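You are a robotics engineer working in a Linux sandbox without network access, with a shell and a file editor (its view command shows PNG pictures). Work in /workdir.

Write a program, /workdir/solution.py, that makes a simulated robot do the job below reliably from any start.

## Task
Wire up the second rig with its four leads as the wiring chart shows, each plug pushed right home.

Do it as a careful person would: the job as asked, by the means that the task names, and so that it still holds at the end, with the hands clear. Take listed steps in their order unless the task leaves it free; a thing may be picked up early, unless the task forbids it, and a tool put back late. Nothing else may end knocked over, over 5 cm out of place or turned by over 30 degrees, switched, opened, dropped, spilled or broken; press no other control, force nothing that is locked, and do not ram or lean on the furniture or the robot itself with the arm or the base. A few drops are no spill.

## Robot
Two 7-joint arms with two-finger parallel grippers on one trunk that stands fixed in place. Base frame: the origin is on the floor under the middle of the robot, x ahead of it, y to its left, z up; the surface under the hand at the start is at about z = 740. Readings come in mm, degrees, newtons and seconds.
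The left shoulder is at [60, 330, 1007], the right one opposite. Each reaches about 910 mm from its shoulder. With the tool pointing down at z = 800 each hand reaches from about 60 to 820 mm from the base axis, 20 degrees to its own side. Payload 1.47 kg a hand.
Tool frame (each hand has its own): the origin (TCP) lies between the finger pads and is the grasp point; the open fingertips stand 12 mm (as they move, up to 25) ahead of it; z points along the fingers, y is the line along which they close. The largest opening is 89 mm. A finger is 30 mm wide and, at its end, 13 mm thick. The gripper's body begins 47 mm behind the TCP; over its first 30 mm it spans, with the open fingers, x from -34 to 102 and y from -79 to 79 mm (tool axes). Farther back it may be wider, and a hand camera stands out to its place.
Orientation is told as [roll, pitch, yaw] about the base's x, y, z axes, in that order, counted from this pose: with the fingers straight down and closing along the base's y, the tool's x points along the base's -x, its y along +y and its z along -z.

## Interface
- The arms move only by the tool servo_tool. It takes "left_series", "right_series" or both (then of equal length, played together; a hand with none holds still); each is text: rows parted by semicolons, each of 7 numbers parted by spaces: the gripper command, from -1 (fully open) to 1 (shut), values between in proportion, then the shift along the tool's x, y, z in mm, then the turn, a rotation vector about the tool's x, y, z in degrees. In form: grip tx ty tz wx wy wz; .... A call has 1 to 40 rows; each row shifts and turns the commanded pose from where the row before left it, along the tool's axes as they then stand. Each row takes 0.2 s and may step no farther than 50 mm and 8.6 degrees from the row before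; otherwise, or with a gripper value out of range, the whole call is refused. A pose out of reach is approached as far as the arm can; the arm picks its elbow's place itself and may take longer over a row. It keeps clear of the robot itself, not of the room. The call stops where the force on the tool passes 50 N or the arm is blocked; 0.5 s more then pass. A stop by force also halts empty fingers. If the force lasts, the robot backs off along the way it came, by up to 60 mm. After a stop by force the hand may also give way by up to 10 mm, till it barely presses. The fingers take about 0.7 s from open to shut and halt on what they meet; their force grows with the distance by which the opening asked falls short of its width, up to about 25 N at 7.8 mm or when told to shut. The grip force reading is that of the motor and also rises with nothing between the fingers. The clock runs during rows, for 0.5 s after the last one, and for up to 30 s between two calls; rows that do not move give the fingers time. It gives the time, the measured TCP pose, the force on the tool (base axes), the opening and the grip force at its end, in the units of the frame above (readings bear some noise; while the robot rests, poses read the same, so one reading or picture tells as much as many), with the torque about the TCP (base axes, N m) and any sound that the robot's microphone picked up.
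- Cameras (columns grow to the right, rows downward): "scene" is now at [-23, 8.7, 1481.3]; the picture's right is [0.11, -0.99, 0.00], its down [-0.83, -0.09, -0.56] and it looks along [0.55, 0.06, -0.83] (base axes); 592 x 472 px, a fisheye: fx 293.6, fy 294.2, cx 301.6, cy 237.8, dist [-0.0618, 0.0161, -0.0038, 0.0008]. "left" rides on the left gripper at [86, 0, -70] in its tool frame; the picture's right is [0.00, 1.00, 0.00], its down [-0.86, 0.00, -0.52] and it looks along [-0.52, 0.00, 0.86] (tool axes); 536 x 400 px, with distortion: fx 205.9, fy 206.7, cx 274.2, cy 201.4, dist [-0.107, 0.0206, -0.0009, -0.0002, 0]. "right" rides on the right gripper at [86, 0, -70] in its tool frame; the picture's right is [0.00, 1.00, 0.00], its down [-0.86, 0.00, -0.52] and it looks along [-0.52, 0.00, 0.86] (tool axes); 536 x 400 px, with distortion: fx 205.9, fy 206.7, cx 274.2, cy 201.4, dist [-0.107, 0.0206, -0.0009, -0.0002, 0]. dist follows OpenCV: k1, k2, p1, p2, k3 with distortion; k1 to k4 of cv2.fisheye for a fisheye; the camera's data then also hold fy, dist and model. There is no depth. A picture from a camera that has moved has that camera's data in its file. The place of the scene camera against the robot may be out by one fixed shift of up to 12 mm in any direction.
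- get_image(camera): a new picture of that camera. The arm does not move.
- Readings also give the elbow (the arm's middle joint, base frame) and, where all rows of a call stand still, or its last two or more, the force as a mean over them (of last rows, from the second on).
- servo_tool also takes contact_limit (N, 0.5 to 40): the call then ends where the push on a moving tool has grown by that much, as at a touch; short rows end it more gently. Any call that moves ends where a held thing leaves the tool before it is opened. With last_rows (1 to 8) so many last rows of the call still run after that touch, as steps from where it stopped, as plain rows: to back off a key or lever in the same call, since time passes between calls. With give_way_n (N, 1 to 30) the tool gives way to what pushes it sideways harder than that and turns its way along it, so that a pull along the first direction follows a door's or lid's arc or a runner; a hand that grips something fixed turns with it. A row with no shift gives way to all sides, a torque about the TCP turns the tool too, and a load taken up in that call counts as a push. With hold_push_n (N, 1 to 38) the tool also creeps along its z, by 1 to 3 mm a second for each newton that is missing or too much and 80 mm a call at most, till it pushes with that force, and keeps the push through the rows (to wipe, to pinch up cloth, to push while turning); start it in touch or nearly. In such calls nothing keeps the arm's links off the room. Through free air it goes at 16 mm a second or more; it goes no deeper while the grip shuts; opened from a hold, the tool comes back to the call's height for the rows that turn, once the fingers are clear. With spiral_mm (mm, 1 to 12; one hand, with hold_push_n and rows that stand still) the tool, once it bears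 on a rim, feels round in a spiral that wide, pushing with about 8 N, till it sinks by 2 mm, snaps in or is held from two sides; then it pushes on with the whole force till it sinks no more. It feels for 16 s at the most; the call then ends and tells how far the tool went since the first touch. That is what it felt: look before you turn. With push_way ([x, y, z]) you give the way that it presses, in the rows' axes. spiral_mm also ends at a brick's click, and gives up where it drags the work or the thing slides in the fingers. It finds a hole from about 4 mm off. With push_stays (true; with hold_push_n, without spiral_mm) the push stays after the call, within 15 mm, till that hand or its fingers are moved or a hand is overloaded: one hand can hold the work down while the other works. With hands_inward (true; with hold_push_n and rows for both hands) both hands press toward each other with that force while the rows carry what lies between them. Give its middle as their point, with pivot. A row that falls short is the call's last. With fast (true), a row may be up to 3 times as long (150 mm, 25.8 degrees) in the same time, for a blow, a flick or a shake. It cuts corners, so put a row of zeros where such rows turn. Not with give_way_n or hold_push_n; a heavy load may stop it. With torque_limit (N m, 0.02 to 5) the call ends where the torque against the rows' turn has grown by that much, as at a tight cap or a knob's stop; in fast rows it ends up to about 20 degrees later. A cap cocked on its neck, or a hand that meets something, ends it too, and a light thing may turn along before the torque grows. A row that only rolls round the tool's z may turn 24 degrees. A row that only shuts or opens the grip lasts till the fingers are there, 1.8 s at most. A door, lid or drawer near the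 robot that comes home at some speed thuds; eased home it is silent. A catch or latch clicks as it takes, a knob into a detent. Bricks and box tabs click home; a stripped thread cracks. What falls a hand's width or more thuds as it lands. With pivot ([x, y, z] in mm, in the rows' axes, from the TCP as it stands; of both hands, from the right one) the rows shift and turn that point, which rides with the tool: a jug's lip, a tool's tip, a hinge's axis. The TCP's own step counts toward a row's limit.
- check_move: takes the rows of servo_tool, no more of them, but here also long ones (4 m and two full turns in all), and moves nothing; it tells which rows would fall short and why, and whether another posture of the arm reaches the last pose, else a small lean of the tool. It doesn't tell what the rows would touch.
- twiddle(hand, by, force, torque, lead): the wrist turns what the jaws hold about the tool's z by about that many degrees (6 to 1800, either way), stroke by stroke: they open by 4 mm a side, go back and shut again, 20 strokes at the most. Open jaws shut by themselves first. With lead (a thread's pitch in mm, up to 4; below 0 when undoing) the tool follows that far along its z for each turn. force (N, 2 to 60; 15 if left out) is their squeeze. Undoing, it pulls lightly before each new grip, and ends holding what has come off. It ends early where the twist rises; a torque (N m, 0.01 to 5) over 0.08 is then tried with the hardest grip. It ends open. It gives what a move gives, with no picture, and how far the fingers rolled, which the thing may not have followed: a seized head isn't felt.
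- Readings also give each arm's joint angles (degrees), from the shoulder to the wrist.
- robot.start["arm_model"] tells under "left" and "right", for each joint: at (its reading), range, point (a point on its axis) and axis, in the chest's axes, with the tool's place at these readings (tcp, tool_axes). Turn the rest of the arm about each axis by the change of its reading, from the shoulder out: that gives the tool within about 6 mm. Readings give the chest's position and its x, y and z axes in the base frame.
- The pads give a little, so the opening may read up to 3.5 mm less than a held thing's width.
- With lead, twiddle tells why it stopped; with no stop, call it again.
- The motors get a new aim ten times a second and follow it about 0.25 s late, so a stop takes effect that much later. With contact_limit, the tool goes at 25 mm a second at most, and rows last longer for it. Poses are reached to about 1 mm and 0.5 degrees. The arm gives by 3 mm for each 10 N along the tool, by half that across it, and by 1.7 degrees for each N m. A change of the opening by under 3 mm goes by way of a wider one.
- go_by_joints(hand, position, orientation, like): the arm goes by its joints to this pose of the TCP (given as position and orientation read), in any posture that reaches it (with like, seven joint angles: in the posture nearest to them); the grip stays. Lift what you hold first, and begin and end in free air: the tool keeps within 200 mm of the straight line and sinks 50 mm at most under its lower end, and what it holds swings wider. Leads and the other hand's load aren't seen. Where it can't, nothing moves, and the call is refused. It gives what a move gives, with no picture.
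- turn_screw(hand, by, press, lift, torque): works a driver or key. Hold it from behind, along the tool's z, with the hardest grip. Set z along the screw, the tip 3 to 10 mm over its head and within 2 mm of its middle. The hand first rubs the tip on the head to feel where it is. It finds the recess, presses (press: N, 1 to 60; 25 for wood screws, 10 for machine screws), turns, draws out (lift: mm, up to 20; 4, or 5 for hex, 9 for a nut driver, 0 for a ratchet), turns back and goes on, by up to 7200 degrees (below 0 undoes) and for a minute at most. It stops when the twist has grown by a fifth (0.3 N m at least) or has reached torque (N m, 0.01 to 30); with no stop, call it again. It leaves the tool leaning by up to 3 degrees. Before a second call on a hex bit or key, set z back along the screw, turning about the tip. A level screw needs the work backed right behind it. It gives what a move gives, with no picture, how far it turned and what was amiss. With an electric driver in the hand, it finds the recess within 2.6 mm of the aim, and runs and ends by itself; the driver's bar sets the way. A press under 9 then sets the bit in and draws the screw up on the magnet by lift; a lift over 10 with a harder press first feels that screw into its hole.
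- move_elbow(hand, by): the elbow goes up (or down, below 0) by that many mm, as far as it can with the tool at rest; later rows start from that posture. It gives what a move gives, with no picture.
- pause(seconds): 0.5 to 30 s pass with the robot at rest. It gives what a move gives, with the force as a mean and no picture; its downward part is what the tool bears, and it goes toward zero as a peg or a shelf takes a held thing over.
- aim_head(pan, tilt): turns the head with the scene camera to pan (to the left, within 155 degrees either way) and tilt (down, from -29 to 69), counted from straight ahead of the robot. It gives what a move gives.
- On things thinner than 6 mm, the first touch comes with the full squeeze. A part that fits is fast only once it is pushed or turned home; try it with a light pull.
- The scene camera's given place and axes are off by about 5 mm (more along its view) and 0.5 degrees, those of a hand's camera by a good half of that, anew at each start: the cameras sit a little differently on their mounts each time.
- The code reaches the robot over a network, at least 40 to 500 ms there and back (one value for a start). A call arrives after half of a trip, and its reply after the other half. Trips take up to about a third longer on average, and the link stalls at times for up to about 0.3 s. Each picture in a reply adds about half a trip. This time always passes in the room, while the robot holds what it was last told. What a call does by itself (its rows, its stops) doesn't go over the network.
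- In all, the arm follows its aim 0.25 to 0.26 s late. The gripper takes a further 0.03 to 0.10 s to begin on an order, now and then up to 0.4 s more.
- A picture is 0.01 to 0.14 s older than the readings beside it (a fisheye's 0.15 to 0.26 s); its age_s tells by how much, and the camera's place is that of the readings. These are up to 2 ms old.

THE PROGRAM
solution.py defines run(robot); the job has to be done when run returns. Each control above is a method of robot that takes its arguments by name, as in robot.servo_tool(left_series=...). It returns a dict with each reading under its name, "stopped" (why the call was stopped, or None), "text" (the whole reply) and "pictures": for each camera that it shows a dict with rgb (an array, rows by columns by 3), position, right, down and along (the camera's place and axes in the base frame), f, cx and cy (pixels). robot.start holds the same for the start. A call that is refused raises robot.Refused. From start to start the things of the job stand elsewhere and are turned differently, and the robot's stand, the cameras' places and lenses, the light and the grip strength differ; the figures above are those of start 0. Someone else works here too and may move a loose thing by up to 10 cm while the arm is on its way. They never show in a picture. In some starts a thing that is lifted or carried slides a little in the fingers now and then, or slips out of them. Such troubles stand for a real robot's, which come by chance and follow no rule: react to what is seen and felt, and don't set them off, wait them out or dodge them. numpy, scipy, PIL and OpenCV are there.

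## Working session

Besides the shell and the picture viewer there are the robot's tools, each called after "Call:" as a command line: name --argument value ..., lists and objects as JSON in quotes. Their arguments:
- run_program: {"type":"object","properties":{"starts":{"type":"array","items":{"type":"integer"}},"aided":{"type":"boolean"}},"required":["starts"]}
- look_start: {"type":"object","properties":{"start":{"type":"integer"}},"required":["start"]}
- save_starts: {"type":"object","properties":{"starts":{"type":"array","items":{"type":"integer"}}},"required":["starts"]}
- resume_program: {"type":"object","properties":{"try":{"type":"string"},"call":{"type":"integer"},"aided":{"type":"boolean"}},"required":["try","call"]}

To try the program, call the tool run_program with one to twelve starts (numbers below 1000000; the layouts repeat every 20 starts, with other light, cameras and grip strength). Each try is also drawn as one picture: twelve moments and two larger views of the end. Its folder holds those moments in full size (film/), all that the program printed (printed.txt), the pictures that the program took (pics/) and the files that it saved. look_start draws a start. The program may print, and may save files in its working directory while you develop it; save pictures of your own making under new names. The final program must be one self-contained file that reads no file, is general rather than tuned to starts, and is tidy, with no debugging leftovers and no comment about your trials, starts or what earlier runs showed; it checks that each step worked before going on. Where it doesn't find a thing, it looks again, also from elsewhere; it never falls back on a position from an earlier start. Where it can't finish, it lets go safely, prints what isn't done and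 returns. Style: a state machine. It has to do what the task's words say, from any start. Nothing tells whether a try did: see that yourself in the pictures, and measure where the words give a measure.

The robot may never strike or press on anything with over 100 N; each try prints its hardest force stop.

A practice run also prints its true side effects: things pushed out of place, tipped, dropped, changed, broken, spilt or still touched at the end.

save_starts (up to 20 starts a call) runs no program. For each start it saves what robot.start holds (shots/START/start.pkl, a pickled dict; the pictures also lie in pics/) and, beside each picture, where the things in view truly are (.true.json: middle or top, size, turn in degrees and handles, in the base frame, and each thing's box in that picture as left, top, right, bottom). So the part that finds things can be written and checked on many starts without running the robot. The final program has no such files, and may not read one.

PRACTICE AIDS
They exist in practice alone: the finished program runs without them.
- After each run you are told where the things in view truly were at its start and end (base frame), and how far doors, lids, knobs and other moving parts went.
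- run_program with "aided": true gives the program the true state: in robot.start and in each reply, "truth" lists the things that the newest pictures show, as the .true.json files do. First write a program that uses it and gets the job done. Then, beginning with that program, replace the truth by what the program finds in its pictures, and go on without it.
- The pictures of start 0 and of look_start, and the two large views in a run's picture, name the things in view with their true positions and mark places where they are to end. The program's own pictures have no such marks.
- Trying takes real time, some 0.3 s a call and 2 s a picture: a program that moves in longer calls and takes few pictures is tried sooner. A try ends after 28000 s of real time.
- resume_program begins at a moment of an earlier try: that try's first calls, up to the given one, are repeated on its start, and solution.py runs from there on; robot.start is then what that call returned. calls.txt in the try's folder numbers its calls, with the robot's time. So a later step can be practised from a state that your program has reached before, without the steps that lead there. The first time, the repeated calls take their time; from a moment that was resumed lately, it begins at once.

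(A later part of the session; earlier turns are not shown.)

Call:
run_program --starts '[481512,693233,257854,918475,340696,775117,129338,866559,504184,238741,672968,955391]' --aided true

```text
start 481512: the program ran to its end; ended at 674 s after 335 calls; force stops 0; side effects: none; picture: runs/031_start481512/film.png
truly, at the start (base frame, mm): red lead middle [412.0, 165.0, 743.0]; red plug middle [524.0, 160.0, 746.0], turned -108.0 degrees; red plug middle [505.0, 103.0, 746.0], turned -108.0 degrees; blue lead middle [305.0, 96.0, 742.0]; blue plug middle [398.0, 158.0, 745.0], turned -72.0 degrees; blue plug middle [416.0, 101.0, 745.0], turned -72.0 degrees; yellow lead middle [376.0, -318.0, 743.0]; yellow plug middle [476.0, -263.0, 746.0], turned -76.0 degrees; yellow plug middle [490.0, -322.0, 746.0], turned -76.0 degrees; white lead middle [322.0, -115.0, 742.0]; white plug middle [408.0, -44.0, 745.0], turned -66.0 degrees; white plug middle [433.0, -99.0, 745.0], turned -66.0 degrees; camera carton middle [445.0, 430.0, 748.0], turned -90.0 degrees; servo carton middle [365.0, 430.0, 750.0], turned -93.0 degrees; bearing carton middle [525.0, 430.0, 748.0], turned -86.0 degrees; wiring chart middle [748.0, 73.0, 864.0], turned -91.0 degrees
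truly, at the end (base frame, mm): red lead middle [452.0, 198.0, 753.0]; red plug middle [559.0, 240.0, 766.0], turned -90.0 degrees; red plug middle [559.0, 161.0, 766.0], turned -90.0 degrees; blue lead middle [454.0, 55.0, 752.0]; blue plug middle [558.0, 105.0, 766.0], turned -90.0 degrees; blue plug middle [558.0, 31.0, 766.0], turned -90.0 degrees; yellow lead middle [466.0, -164.0, 754.0]; yellow plug middle [561.0, -65.0, 766.0], turned -90.0 degrees; yellow plug middle [561.0, -197.0, 766.0], turned -90.0 degrees; white lead middle [460.0, -193.0, 754.0]; white plug middle [559.0, -113.0, 766.0], turned -90.0 degrees; white plug middle [559.0, -288.0, 766.0], turned -90.0 degrees; servo carton middle [365.0, 430.0, 750.0], turned -93.0 degrees; camera carton middle [445.0, 430.0, 748.0], turned -90.0 degrees; thick disc middle [402.0, -532.0, 746.0], turned -30.0 degrees; bearing carton middle [525.0, 430.0, 748.0], turned -86.0 degrees
truly, parts that move: brown mailer right inner wall turns from 90 (shut) to 0 (open) degrees: -0 at the start, -0 to -0 on the way, -0 at the end
All four leads are plugged in.

start 693233: the program ran to its end; ended at 708 s after 353 calls; force stops 0; side effects: none; picture: runs/031_start693233/film.png
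truly, at the start (base frame, mm): red lead middle [339.0, 44.0, 743.0]; red plug middle [434.0, 83.0, 746.0], turned -85.0 degrees; red plug middle [457.0, 31.0, 746.0], turned -88.0 degrees; blue lead middle [362.0, 132.0, 742.0]; blue plug middle [449.0, 205.0, 745.0], turned -65.0 degrees; blue plug middle [472.0, 149.0, 745.0], turned -67.0 degrees; yellow lead middle [302.0, -118.0, 743.0]; yellow plug middle [410.0, -154.0, 746.0], turned -124.0 degrees; yellow plug middle [377.0, -204.0, 746.0], turned -124.0 degrees; white lead middle [406.0, -127.0, 745.0]; white plug middle [508.0, -83.0, 745.0], turned -84.0 degrees; white plug middle [514.0, -143.0, 745.0], turned -84.0 degrees; wiring chart middle [764.0, 123.0, 864.0], turned -91.0 degrees; camera carton middle [445.0, 430.0, 748.0], turned -90.0 degrees; servo carton middle [365.0, 430.0, 750.0], turned -93.0 degrees; bearing carton middle [525.0, 430.0, 748.0], turned -86.0 degrees
truly, at the end (base frame, mm): red lead middle [452.0, 204.0, 752.0]; red plug middle [559.0, 240.0, 766.0], turned -90.0 degrees; red plug middle [559.0, 161.0, 766.0], turned -90.0 degrees; blue lead middle [452.0, 67.0, 753.0]; blue plug middle [558.0, 105.0, 766.0], turned -90.0 degrees; blue plug middle [558.0, 31.0, 766.0], turned -90.0 degrees; yellow lead middle [455.0, -133.0, 752.0]; yellow plug middle [561.0, -65.0, 766.0], turned -90.0 degrees; yellow plug middle [561.0, -197.0, 766.0], turned -90.0 degrees; white lead middle [472.0, -171.0, 756.0]; white plug middle [559.0, -113.0, 766.0], turned -90.0 degrees; white plug middle [559.0, -288.0, 766.0], turned -90.0 degrees; servo carton middle [365.0, 430.0, 750.0], turned -93.0 degrees; camera carton middle [445.0, 430.0, 748.0], turned -90.0 degrees; thick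 disc middle [402.0, -532.0, 746.0], turned -30.0 degrees; bearing carton middle [525.0, 430.0, 748.0], turned -86.0 degrees
truly, parts that move: brown mailer right inner wall turns from 90 (shut) to 0 (open) degrees: -0 at the start, -0 to -0 on the way, -0 at the end; brown mailer right wall top turns from 90 (shut) to 0 (open) degrees: -0 at the start, -0 to -0 on the way, -0 at the end
All four leads are plugged in.

start 257854: the program ran to its end; ended at 753 s after 369 calls; force stops 0; side effects: none; picture: runs/031_start257854/film.png
truly, at the start (base frame, mm): red lead middle [375.0, 35.0, 744.0]; red plug middle [460.0, 114.0, 746.0], turned -63.0 degrees; red plug middle [482.0, 56.0, 746.0], turned -61.0 degrees; blue lead middle [291.0, 191.0, 738.0]; blue plug middle [402.0, 208.0, 745.0], turned -97.0 degrees; blue plug middle [395.0, 149.0, 745.0], turned -97.0 degrees; yellow lead middle [366.0, -67.0, 747.0]; yellow plug middle [469.0, -108.0, 746.0], turned -129.0 degrees; yellow plug middle [439.0, -158.0, 746.0], turned -126.0 degrees; white lead middle [388.0, -64.0, 742.0]; white plug middle [474.0, 9.0, 745.0], turned -67.0 degrees; white plug middle [499.0, -46.0, 745.0], turned -65.0 degrees
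truly, at the end (base frame, mm): red lead middle [503.0, 258.0, 752.0]; red plug middle [609.0, 290.0, 766.0], turned -90.0 degrees; red plug middle [609.0, 211.0, 766.0], turned -90.0 degrees; blue lead middle [502.0, 126.0, 753.0]; blue plug middle [608.0, 155.0, 766.0], turned -90.0 degrees; blue plug middle [608.0, 81.0, 766.0], turned -90.0 degrees; yellow lead middle [576.0, -33.0, 756.0]; yellow plug middle [611.0, -15.0, 766.0], turned -89.0 degrees; yellow plug middle [611.0, -147.0, 766.0], turned -90.0 degrees; white lead middle [510.0, -146.0, 751.0]; white plug middle [608.0, -63.0, 766.0], turned -90.0 degrees; white plug middle [609.0, -238.0, 766.0], turned -90.0 degrees; servo carton middle [415.0, 480.0, 750.0], turned -93.0 degrees; camera carton middle [495.0, 480.0, 748.0], turned -90.0 degrees; thick disc middle [452.0, -482.0, 746.0], turned -30.0 degrees; bearing carton middle [575.0, 480.0, 748.0], turned -86.0 degrees
truly, parts that move: brown mailer right inner wall turns from 90 (shut) to 0 (open) degrees: -0 at the start, -0 to -0 on the way, -0 at the end; brown mailer right outer wall turns from 90 (shut) to 0 (open) degrees: -0 at the start, -0 to -0 on the way, -0 at the end
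Setback: the red lead was held back.
All four leads are plugged in.

start 918475: the program ran to its end; ended at 715 s after 310 calls; force stops 0; side effects: none; picture: runs/031_start918475/film.png
truly, at the start (base frame, mm): red lead middle [374.0, -17.0, 743.0]; red plug middle [478.0, 25.0, 746.0], turned -81.0 degrees; red plug middle [484.0, -32.0, 746.0], turned -86.0 degrees; blue lead middle [311.0, 135.0, 741.0]; blue plug middle [418.0, 167.0, 745.0], turned -89.0 degrees; blue plug middle [419.0, 107.0, 745.0], turned -89.0 degrees; yellow lead middle [415.0, -237.0, 743.0]; yellow plug middle [528.0, -250.0, 746.0], turned -112.0 degrees; yellow plug middle [505.0, -306.0, 746.0], turned -112.0 degrees; white lead middle [462.0, -97.0, 742.0]; white plug middle [573.0, -109.0, 745.0], turned -113.0 degrees; white plug middle [551.0, -165.0, 745.0], turned -112.0 degrees; thick disc middle [452.0, -532.0, 746.0], turned -30.0 degrees; thick disc middle [542.0, -532.0, 746.0], turned -70.0 degrees; servo carton middle [415.0, 430.0, 750.0], turned -93.0 degrees
truly, at the end (base frame, mm): red lead middle [502.0, 203.0, 752.0]; red plug middle [609.0, 240.0, 766.0], turned -90.0 degrees; red plug middle [609.0, 161.0, 766.0], turned -90.0 degrees; blue lead middle [502.0, 66.0, 754.0]; blue plug middle [608.0, 105.0, 766.0], turned -90.0 degrees; blue plug middle [608.0, 31.0, 766.0], turned -90.0 degrees; yellow lead middle [507.0, -145.0, 753.0]; yellow plug middle [611.0, -65.0, 766.0], turned -90.0 degrees; yellow plug middle [611.0, -197.0, 766.0], turned -90.0 degrees; white lead middle [513.0, -183.0, 753.0]; white plug middle [609.0, -112.0, 766.0], turned -90.0 degrees; white plug middle [609.0, -288.0, 766.0], turned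 -90.0 degrees; servo carton middle [415.0, 430.0, 750.0], turned -93.0 degrees; camera carton middle [495.0, 430.0, 748.0], turned -90.0 degrees; thick disc middle [452.0, -532.0, 746.0], turned -30.0 degrees; bearing carton middle [575.0, 430.0, 748.0], turned -86.0 degrees
truly, parts that move: brown mailer right inner wall turns from 90 (shut) to 0 (open) degrees: -0 at the start, -0 to -0 on the way, -0 at the end; brown mailer right wall top turns from 90 (shut) to 0 (open) degrees: -0 at the start, -0 to -0 on the way, -0 at the end
All four leads are plugged in.

start 340696: the program ran to its end; ended at 661 s after 311 calls; force stops 0; side effects: none; picture: runs/031_start340696/film.png
truly, at the start (base frame, mm): red lead middle [429.0, 61.0, 743.0]; red plug middle [532.0, 21.0, 746.0], turned -123.0 degrees; red plug middle [498.0, -27.0, 746.0], turned -128.0 degrees; blue lead middle [453.0, 160.0, 743.0]; blue plug middle [540.0, 231.0, 745.0], turned -64.0 degrees; blue plug middle [563.0, 176.0, 745.0], turned -67.0 degrees; yellow lead middle [447.0, -250.0, 743.0]; yellow plug middle [559.0, -225.0, 746.0], turned -93.0 degrees; yellow plug middle [556.0, -285.0, 746.0], turned -93.0 degrees; white lead middle [408.0, -146.0, 742.0]; white plug middle [500.0, -83.0, 745.0], turned -71.0 degrees; white plug middle [520.0, -139.0, 745.0], turned -71.0 degrees; servo carton middle [415.0, 430.0, 750.0], turned -93.0 degrees; camera carton middle [495.0, 430.0, 748.0], turned -90.0 degrees; wiring chart middle [796.0, 125.0, 864.0], turned -90.0 degrees; bearing carton middle [575.0, 430.0, 748.0], turned -86.0 degrees
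truly, at the end (base frame, mm): red lead middle [502.0, 203.0, 753.0]; red plug middle [609.0, 240.0, 766.0], turned -90.0 degrees; red plug middle [609.0, 161.0, 766.0], turned -90.0 degrees; blue lead middle [502.0, 71.0, 753.0]; blue plug middle [608.0, 105.0, 766.0], turned -90.0 degrees; blue plug middle [608.0, 31.0, 766.0], turned -90.0 degrees; yellow lead middle [509.0, -150.0, 753.0]; yellow plug middle [611.0, -65.0, 766.0], turned -90.0 degrees; yellow plug middle [611.0, -197.0, 766.0], turned -90.0 degrees; white lead middle [511.0, -187.0, 753.0]; white plug middle [609.0, -112.0, 766.0], turned -90.0 degrees; white plug middle [609.0, -288.0, 766.0], turned -90.0 degrees; servo carton middle [415.0, 430.0, 750.0], turned -93.0 degrees; camera carton middle [495.0, 430.0, 748.0], turned -90.0 degrees; thick disc middle [452.0, -532.0, 746.0], turned -30.0 degrees; bearing carton middle [575.0, 430.0, 748.0], turned -86.0 degrees
truly, parts that move: brown mailer right inner wall turns from 90 (shut) to 0 (open) degrees: -0 at the start, -0 to -0 on the way, -0 at the end
All four leads are plugged in.

start 775117: the program ran to its end; ended at 621 s after 311 calls; force stops 0; side effects: none; picture: runs/031_start775117/film.png
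truly, at the start (base frame, mm): red lead middle [334.0, 3.0, 743.0]; red plug middle [444.0, 25.0, 746.0], turned -95.0 degrees; red plug middle [439.0, -35.0, 746.0], turned -95.0 degrees; blue lead middle [321.0, 117.0, 742.0]; blue plug middle [420.0, 170.0, 745.0], turned -78.0 degrees; blue plug middle [433.0, 112.0, 745.0], turned -78.0 degrees; yellow lead middle [405.0, -291.0, 743.0]; yellow plug middle [491.0, -216.0, 746.0], turned -64.0 degrees; yellow plug middle [517.0, -270.0, 746.0], turned -64.0 degrees; white lead middle [353.0, -91.0, 742.0]; white plug middle [463.0, -108.0, 745.0], turned -114.0 degrees; white plug middle [439.0, -163.0, 745.0], turned -114.0 degrees; wiring chart middle [758.0, 99.0, 864.0], turned -92.0 degrees; camera carton middle [445.0, 430.0, 748.0], turned -90.0 degrees; servo carton middle [365.0, 430.0, 750.0], turned -93.0 degrees; bearing carton middle [525.0, 430.0, 748.0], turned -86.0 degrees
truly, at the end (base frame, mm): red lead middle [452.0, 203.0, 752.0]; red plug middle [559.0, 240.0, 766.0], turned -90.0 degrees; red plug middle [559.0, 161.0, 766.0], turned -90.0 degrees; blue lead middle [452.0, 69.0, 753.0]; blue plug middle [558.0, 105.0, 766.0], turned -90.0 degrees; blue plug middle [558.0, 31.0, 766.0], turned -90.0 degrees; yellow lead middle [456.0, -137.0, 752.0]; yellow plug middle [561.0, -65.0, 766.0], turned -90.0 degrees; yellow plug middle [561.0, -197.0, 766.0], turned -90.0 degrees; white lead middle [471.0, -180.0, 752.0]; white plug middle [559.0, -113.0, 766.0], turned -90.0 degrees; white plug middle [559.0, -288.0, 766.0], turned -90.0 degrees; servo carton middle [365.0, 430.0, 750.0], turned -93.0 degrees; camera carton middle [445.0, 430.0, 748.0], turned -90.0 degrees; thick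 disc middle [402.0, -532.0, 746.0], turned -30.0 degrees; bearing carton middle [525.0, 430.0, 748.0], turned -86.0 degrees
truly, parts that move: brown mailer right inner wall turns from 90 (shut) to 0 (open) degrees: -0 at the start, -0 to -0 on the way, -0 at the end
All four leads are plugged in.

start 129338: the program ran to its end; ended at 597 s after 308 calls; force stops 0; side effects: none; picture: runs/031_start129338/film.png
truly, at the start (base frame, mm): red lead middle [401.0, 38.0, 743.0]; red plug middle [501.0, 87.0, 746.0], turned -79.0 degrees; red plug middle [512.0, 29.0, 746.0], turned -79.0 degrees; blue lead middle [362.0, 183.0, 742.0]; blue plug middle [473.0, 196.0, 745.0], turned -99.0 degrees; blue plug middle [464.0, 136.0, 745.0], turned -99.0 degrees; yellow lead middle [329.0, -215.0, 743.0]; yellow plug middle [442.0, -198.0, 746.0], turned -97.0 degrees; yellow plug middle [435.0, -258.0, 746.0], turned -97.0 degrees; white lead middle [365.0, -144.0, 742.0]; white plug middle [467.0, -98.0, 745.0], turned -81.0 degrees; white plug middle [476.0, -158.0, 745.0], turned -81.0 degrees; thick disc middle [492.0, -532.0, 746.0], turned -70.0 degrees; glued block middle [587.0, -560.0, 759.0], turned -86.0 degrees; camera carton middle [445.0, 430.0, 748.0], turned -90.0 degrees; servo carton middle [365.0, 430.0, 750.0], turned -93.0 degrees
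truly, at the end (base frame, mm): red lead middle [460.0, 170.0, 753.0]; red plug middle [559.0, 240.0, 766.0], turned -90.0 degrees; red plug middle [559.0, 161.0, 766.0], turned -90.0 degrees; blue lead middle [453.0, 77.0, 754.0]; blue plug middle [558.0, 105.0, 766.0], turned -90.0 degrees; blue plug middle [558.0, 31.0, 766.0], turned -90.0 degrees; yellow lead middle [455.0, -134.0, 753.0]; yellow plug middle [561.0, -65.0, 766.0], turned -90.0 degrees; yellow plug middle [561.0, -197.0, 766.0], turned -90.0 degrees; white lead middle [470.0, -171.0, 755.0]; white plug middle [559.0, -113.0, 766.0], turned -90.0 degrees; white plug middle [559.0, -288.0, 766.0], turned -90.0 degrees; servo carton middle [365.0, 430.0, 750.0], turned -93.0 degrees; camera carton middle [445.0, 430.0, 748.0], turned -90.0 degrees; thick disc middle [402.0, -532.0, 746.0], turned -30.0 degrees; thick disc middle [492.0, -532.0, 746.0], turned -70.0 degrees
truly, parts that move: brown mailer right inner wall turns from 90 (shut) to 0 (open) degrees: -0 at the start, -0 to -0 on the way, -0 at the end
All four leads are plugged in.

start 866559: the program ran to its end; ended at 788 s after 359 calls; force stops 0; side effects: none; picture: runs/031_start866559/film.png
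truly, at the start (base frame, mm): red lead middle [413.0, 185.0, 743.0]; red plug middle [524.0, 197.0, 746.0], turned -99.0 degrees; red plug middle [514.0, 138.0, 746.0], turned -99.0 degrees; blue lead middle [390.0, 267.0, 742.0]; blue plug middle [497.0, 301.0, 745.0], turned -88.0 degrees; blue plug middle [498.0, 241.0, 745.0], turned -88.0 degrees; yellow lead middle [370.0, -120.0, 743.0]; yellow plug middle [477.0, -80.0, 746.0], turned -85.0 degrees; yellow plug middle [483.0, -140.0, 746.0], turned -85.0 degrees; white lead middle [401.0, 69.0, 742.0]; white plug middle [512.0, 53.0, 745.0], turned -114.0 degrees; white plug middle [487.0, -2.0, 745.0], turned -114.0 degrees
truly, at the end (base frame, mm): red lead middle [510.0, 270.0, 754.0]; red plug middle [609.0, 340.0, 766.0], turned -90.0 degrees; red plug middle [609.0, 261.0, 766.0], turned -90.0 degrees; blue lead middle [502.0, 177.0, 753.0]; blue plug middle [608.0, 205.0, 766.0], turned -90.0 degrees; blue plug middle [608.0, 131.0, 766.0], turned -90.0 degrees; yellow lead middle [512.0, -57.0, 752.0]; yellow plug middle [611.0, 35.0, 766.0], turned -90.0 degrees; yellow plug middle [611.0, -97.0, 766.0], turned -90.0 degrees; white lead middle [511.0, -89.0, 754.0]; white plug middle [608.0, -13.0, 766.0], turned -90.0 degrees; white plug middle [609.0, -188.0, 766.0], turned -90.0 degrees; servo carton middle [415.0, 530.0, 750.0], turned -93.0 degrees; camera carton middle [495.0, 530.0, 748.0], turned -90.0 degrees; thick disc middle [452.0, -432.0, 746.0], turned -30.0 degrees; bearing carton middle [575.0, 530.0, 748.0], turned -86.0 degrees
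truly, parts that move: brown mailer right inner wall turns from 90 (shut) to 0 (open) degrees: -0 at the start, -0 to -0 on the way, -0 at the end; brown mailer right outer wall turns from 90 (shut) to 0 (open) degrees: -0 at the start, -0 to -0 on the way, -0 at the end
All four leads are plugged in.

start 504184: the program ran to its end; ended at 832 s after 372 calls; force stops 0; side effects: none; picture: runs/031_start504184/film.png
truly, at the start (base frame, mm): red lead middle [398.0, 90.0, 743.0]; red plug middle [476.0, 171.0, 746.0], turned -60.0 degrees; red plug middle [507.0, 119.0, 746.0], turned -60.0 degrees; blue lead middle [407.0, 390.0, 742.0]; blue plug middle [517.0, 369.0, 745.0], turned -116.0 degrees; blue plug middle [490.0, 316.0, 745.0], turned -116.0 degrees; yellow lead middle [412.0, -205.0, 743.0]; yellow plug middle [486.0, -118.0, 746.0], turned -55.0 degrees; yellow plug middle [520.0, -167.0, 746.0], turned -55.0 degrees; white lead middle [348.0, -55.0, 742.0]; white plug middle [447.0, -4.0, 745.0], turned -79.0 degrees; white plug middle [459.0, -63.0, 745.0], turned -79.0 degrees; thick disc middle [402.0, -432.0, 746.0], turned -30.0 degrees; thick disc middle [492.0, -432.0, 746.0], turned -70.0 degrees; servo carton middle [365.0, 530.0, 750.0], turned -93.0 degrees; camera carton middle [445.0, 530.0, 748.0], turned -90.0 degrees
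truly, at the end (base frame, mm): red lead middle [453.0, 295.0, 752.0]; red plug middle [559.0, 340.0, 766.0], turned -90.0 degrees; red plug middle [559.0, 261.0, 766.0], turned -90.0 degrees; blue lead middle [453.0, 163.0, 754.0]; blue plug middle [558.0, 205.0, 766.0], turned -90.0 degrees; blue plug middle [559.0, 131.0, 766.0], turned -90.0 degrees; yellow lead middle [463.0, -60.0, 753.0]; yellow plug middle [561.0, 35.0, 766.0], turned -90.0 degrees; yellow plug middle [561.0, -97.0, 766.0], turned -90.0 degrees; white lead middle [460.0, -91.0, 754.0]; white plug middle [559.0, -13.0, 766.0], turned -90.0 degrees; white plug middle [558.0, -188.0, 766.0], turned -90.0 degrees; servo carton middle [365.0, 530.0, 750.0], turned -93.0 degrees; camera carton middle [445.0, 530.0, 748.0], turned -90.0 degrees; thick disc middle [402.0, -432.0, 746.0], turned -30.0 degrees; bearing carton middle [525.0, 530.0, 748.0], turned -86.0 degrees
truly, parts that move: brown mailer right inner wall turns from 90 (shut) to 0 (open) degrees: -0 at the start, -0 to -0 on the way, -0 at the end
All four leads are plugged in.

start 238741: the program ran to its end; ended at 1034 s after 444 calls; force stops 0; side effects: none; picture: runs/031_start238741/film.png
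truly, at the start (base frame, mm): red lead middle [317.0, 158.0, 743.0]; red plug middle [427.0, 175.0, 746.0], turned -96.0 degrees; red plug middle [421.0, 116.0, 746.0], turned -96.0 degrees; blue lead middle [423.0, 269.0, 742.0]; blue plug middle [530.0, 303.0, 745.0], turned -88.0 degrees; blue plug middle [532.0, 243.0, 745.0], turned -88.0 degrees; yellow lead middle [364.0, -61.0, 743.0]; yellow plug middle [477.0, -78.0, 746.0], turned -114.0 degrees; yellow plug middle [453.0, -133.0, 746.0], turned -114.0 degrees; white lead middle [420.0, 84.0, 743.0]; white plug middle [523.0, 46.0, 745.0], turned -125.0 degrees; white plug middle [489.0, -3.0, 745.0], turned -125.0 degrees; wiring chart middle [758.0, 163.0, 864.0], turned -86.0 degrees; camera carton middle [445.0, 530.0, 748.0], turned -90.0 degrees; bearing carton middle [525.0, 530.0, 748.0], turned -86.0 degrees; servo carton middle [365.0, 530.0, 750.0], turned -93.0 degrees
truly, at the end (base frame, mm): red lead middle [518.0, 348.0, 751.0]; red plug middle [559.0, 340.0, 766.0], turned -90.0 degrees; red plug middle [559.0, 261.0, 766.0], turned -90.0 degrees; blue lead middle [452.0, 172.0, 753.0]; blue plug middle [558.0, 205.0, 766.0], turned -90.0 degrees; blue plug middle [558.0, 131.0, 766.0], turned -90.0 degrees; yellow lead middle [457.0, -47.0, 753.0]; yellow plug middle [561.0, 35.0, 766.0], turned -90.0 degrees; yellow plug middle [561.0, -97.0, 766.0], turned -90.0 degrees; white lead middle [463.0, -83.0, 753.0]; white plug middle [558.0, -13.0, 766.0], turned -90.0 degrees; white plug middle [559.0, -188.0, 766.0], turned -90.0 degrees; servo carton middle [365.0, 530.0, 750.0], turned -93.0 degrees; camera carton middle [445.0, 530.0, 748.0], turned -90.0 degrees; thick disc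 middle [402.0, -432.0, 746.0], turned -30.0 degrees; bearing carton middle [525.0, 530.0, 748.0], turned -86.0 degrees
truly, parts that move: brown mailer right inner wall turns from 90 (shut) to 0 (open) degrees: -0 at the start, -0 to -0 on the way, -0 at the end
Setback: the red lead was held back.
All four leads are plugged in.

start 672968: the program ran to its end; ended at 728 s after 332 calls; force stops 0; side effects: none; picture: runs/031_start672968/film.png
truly, at the start (base frame, mm): red lead middle [443.0, 108.0, 743.0]; red plug middle [552.0, 81.0, 746.0], turned -119.0 degrees; red plug middle [522.0, 29.0, 746.0], turned -119.0 degrees; blue lead middle [358.0, 166.0, 743.0]; blue plug middle [468.0, 160.0, 745.0], turned -108.0 degrees; blue plug middle [452.0, 102.0, 745.0], turned -111.0 degrees; yellow lead middle [444.0, -281.0, 743.0]; yellow plug middle [556.0, -261.0, 746.0], turned -95.0 degrees; yellow plug middle [551.0, -321.0, 746.0], turned -95.0 degrees; white lead middle [382.0, -108.0, 742.0]; white plug middle [487.0, -71.0, 745.0], turned -86.0 degrees; white plug middle [492.0, -131.0, 745.0], turned -86.0 degrees; thick disc middle [452.0, -532.0, 746.0], turned -30.0 degrees; wiring chart middle [807.0, 117.0, 864.0], turned -90.0 degrees; servo carton middle [415.0, 430.0, 750.0], turned -93.0 degrees; camera carton middle [495.0, 430.0, 748.0], turned -90.0 degrees
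truly, at the end (base frame, mm): red lead middle [504.0, 217.0, 756.0]; red plug middle [609.0, 240.0, 766.0], turned -90.0 degrees; red plug middle [609.0, 161.0, 766.0], turned -90.0 degrees; blue lead middle [545.0, 121.0, 761.0]; blue plug middle [608.0, 31.0, 766.0], turned -90.0 degrees; blue plug middle [608.0, 105.0, 767.0], turned -90.0 degrees; yellow lead middle [516.0, -164.0, 754.0]; yellow plug middle [611.0, -65.0, 766.0], turned -90.0 degrees; yellow plug middle [611.0, -197.0, 766.0], turned -90.0 degrees; white lead middle [510.0, -193.0, 754.0]; white plug middle [609.0, -113.0, 766.0], turned -90.0 degrees; white plug middle [609.0, -288.0, 766.0], turned -90.0 degrees; servo carton middle [415.0, 430.0, 750.0], turned -93.0 degrees; camera carton middle [495.0, 430.0, 748.0], turned -90.0 degrees; thick disc middle [452.0, -532.0, 746.0], turned -30.0 degrees; bearing carton middle [575.0, 430.0, 748.0], turned -86.0 degrees
truly, parts that move: brown mailer right inner wall turns from 90 (shut) to 0 (open) degrees: -0 at the start, -0 to -0 on the way, -0 at the end
All four leads are plugged in.

start 955391: the program ran to its end; ended at 1138 s after 527 calls; force stops 0; side effects: none; picture: runs/031_start955391/film.png
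truly, at the start (base frame, mm): red lead middle [344.0, 113.0, 743.0]; red plug middle [450.0, 86.0, 746.0], turned -117.0 degrees; red plug middle [426.0, 34.0, 746.0], turned -120.0 degrees; blue lead middle [396.0, 160.0, 743.0]; blue plug middle [502.0, 196.0, 745.0], turned -87.0 degrees; blue plug middle [506.0, 136.0, 745.0], turned -89.0 degrees; yellow lead middle [353.0, -212.0, 743.0]; yellow plug middle [462.0, -241.0, 746.0], turned -120.0 degrees; yellow plug middle [433.0, -293.0, 746.0], turned -118.0 degrees; white lead middle [343.0, -157.0, 743.0]; white plug middle [435.0, -95.0, 745.0], turned -70.0 degrees; white plug middle [455.0, -151.0, 745.0], turned -72.0 degrees; wiring chart middle [763.0, 57.0, 864.0], turned -87.0 degrees; camera carton middle [445.0, 430.0, 748.0], turned -90.0 degrees; servo carton middle [365.0, 430.0, 750.0], turned -93.0 degrees; bearing carton middle [525.0, 430.0, 748.0], turned -86.0 degrees
truly, at the end (base frame, mm): red lead middle [522.0, 255.0, 760.0]; red plug middle [559.0, 240.0, 766.0], turned -89.0 degrees; red plug middle [559.0, 161.0, 766.0], turned -90.0 degrees; blue lead middle [453.0, 80.0, 753.0]; blue plug middle [558.0, 105.0, 766.0], turned -90.0 degrees; blue plug middle [558.0, 31.0, 766.0], turned -90.0 degrees; yellow lead middle [464.0, -129.0, 754.0]; yellow plug middle [561.0, -65.0, 766.0], turned 90.0 degrees; yellow plug middle [561.0, -197.0, 766.0], turned 90.0 degrees; white lead middle [482.0, -173.0, 755.0]; white plug middle [559.0, -113.0, 766.0], turned -90.0 degrees; white plug middle [559.0, -288.0, 766.0], turned -90.0 degrees; servo carton middle [365.0, 430.0, 750.0], turned -93.0 degrees; camera carton middle [445.0, 430.0, 748.0], turned -90.0 degrees; thick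 disc middle [402.0, -532.0, 746.0], turned -30.0 degrees; bearing carton middle [525.0, 430.0, 748.0], turned -86.0 degrees
truly, parts that move: brown mailer right inner wall turns from 90 (shut) to 0 (open) degrees: -0 at the start, -0 to -0 on the way, -0 at the end; brown mailer right wall top turns from 90 (shut) to 0 (open) degrees: -0 at the start, -0 to -0 on the way, -0 at the end
Setback: the red lead was held back.
Setback: the red lead was held back.
Setback: the red lead was held back.
All four leads are plugged in.
```

```bash
cd /workdir; python3 lv.py 031_start955391 s | grep -v "move was"; python3 lv.py 031_start238741 s| grep -v "move was"; python3 rp.py 031_start955391 v/a.png 0:20
```

```text
== runs/031_start955391
40 shift right computer KEYS yellow[461 -240]-30°s0.92 grip[461 -240] w12 c0.00 tool-30 cost1.16 yellow[506 -210]-30°s1.00[506 -210]
88 shift right computer KEYS yellow[494 -240]11°s0.95 grip[494 -240] w12 c0.00 tool11 cost1.50 yellow[509 -195]11°s1.00[509 -195]
136 shift left computer ARM blue[507 136]1°s0.94 grip[507 136] w17 c0.00 tool1 cost0.82 blue[507 91]1°s1.00[507 91]
184 shift left driver POWER red[428 33]-30°s0.90 grip[428 33] w12 c0.00 tool-30 cost1.31 red[413 -27]-30°s1.00[413 -27]
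288 shift right keypad OUT yellow[446 -267]-96°s0.93 grip[444 -281] w12 c0.23 tool-96 cost21.08 yellow[401 -282]0°s1.00[415 -282]
336 shift left supply OUT red[491 46]-4°s0.65 grip[434 51] w3.5 c1.60 tool163 cost23.14 red[414 163]-70°s1.00[397 217]
345 SETBACK the red lead was held back
361 shift left supply OUT red[485 44]-24°s0.81 grip[431 70] w3.5 c1.55 tool-32 cost25.96 red[432 28]36°s1.00[384 -6]
370 SETBACK the red lead was held back
387 shift left supply OUT red[480 26]-29°s0.88 grip[427 54] w3.5 c1.69 tool-30 cost30.16 red[400 7]30°s1.00[349 -24]
396 SETBACK the red lead was held back
413 shift left supply OUT red[473 15]-37°s0.94 grip[366 122] w3.5 c1.30 tool112 cost30.53 red[429 151]-105°s1.00[497 287]
437 shift left supply OUT red[442 170]-117°s0.79 grip[442 170] w12 c0.00 tool63 cost30.64 red[442 170]0°s1.00[442 170]
497 REGRIP
527 END rounds 1 clock 1137.7 calls 527 seated 8
== runs/031_start238741
40 shift right computer KEYS yellow[477 -78]-24°s0.94 grip[477 -78] w12 c0.00 tool-24 cost1.09 yellow[506 -93]-24°s1.00[506 -93]
61 shift right keypad OUT yellow[452 -133]-23°s0.93 grip[452 -133] w12 c0.00 tool-23 cost1.18 yellow[407 -178]-23°s1.00[407 -178]
244 shift left supply OUT red[458 181]-90°s0.90 grip[458 181] w12 c0.00 tool90 cost21.22 red[338 212]-0°s1.00[338 212]
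253 SETBACK the red lead was held back
272 shift left supply OUT red[411 191]-93°s0.91 grip[423 249] w3.5 c0.71 tool56 cost24.22 red[386 253]-42°s1.00[349 300]
302 shift right computer KEYS yellow[511 -92]-33°s0.74 grip[460 -63] w3.5 c0.78 tool-25 cost24.52 yellow[506 -92]-5°s1.00[447 -90]
327 shift right computer KEYS yellow[508 -87]-3°s0.91 grip[433 -86] w3.5 c0.81 tool6 cost26.71 yellow[478 -87]-1°s1.00[403 -89]
414 REGRIP
444 END rounds 1 clock 1033.9 calls 444 seated 8
18 tops
```

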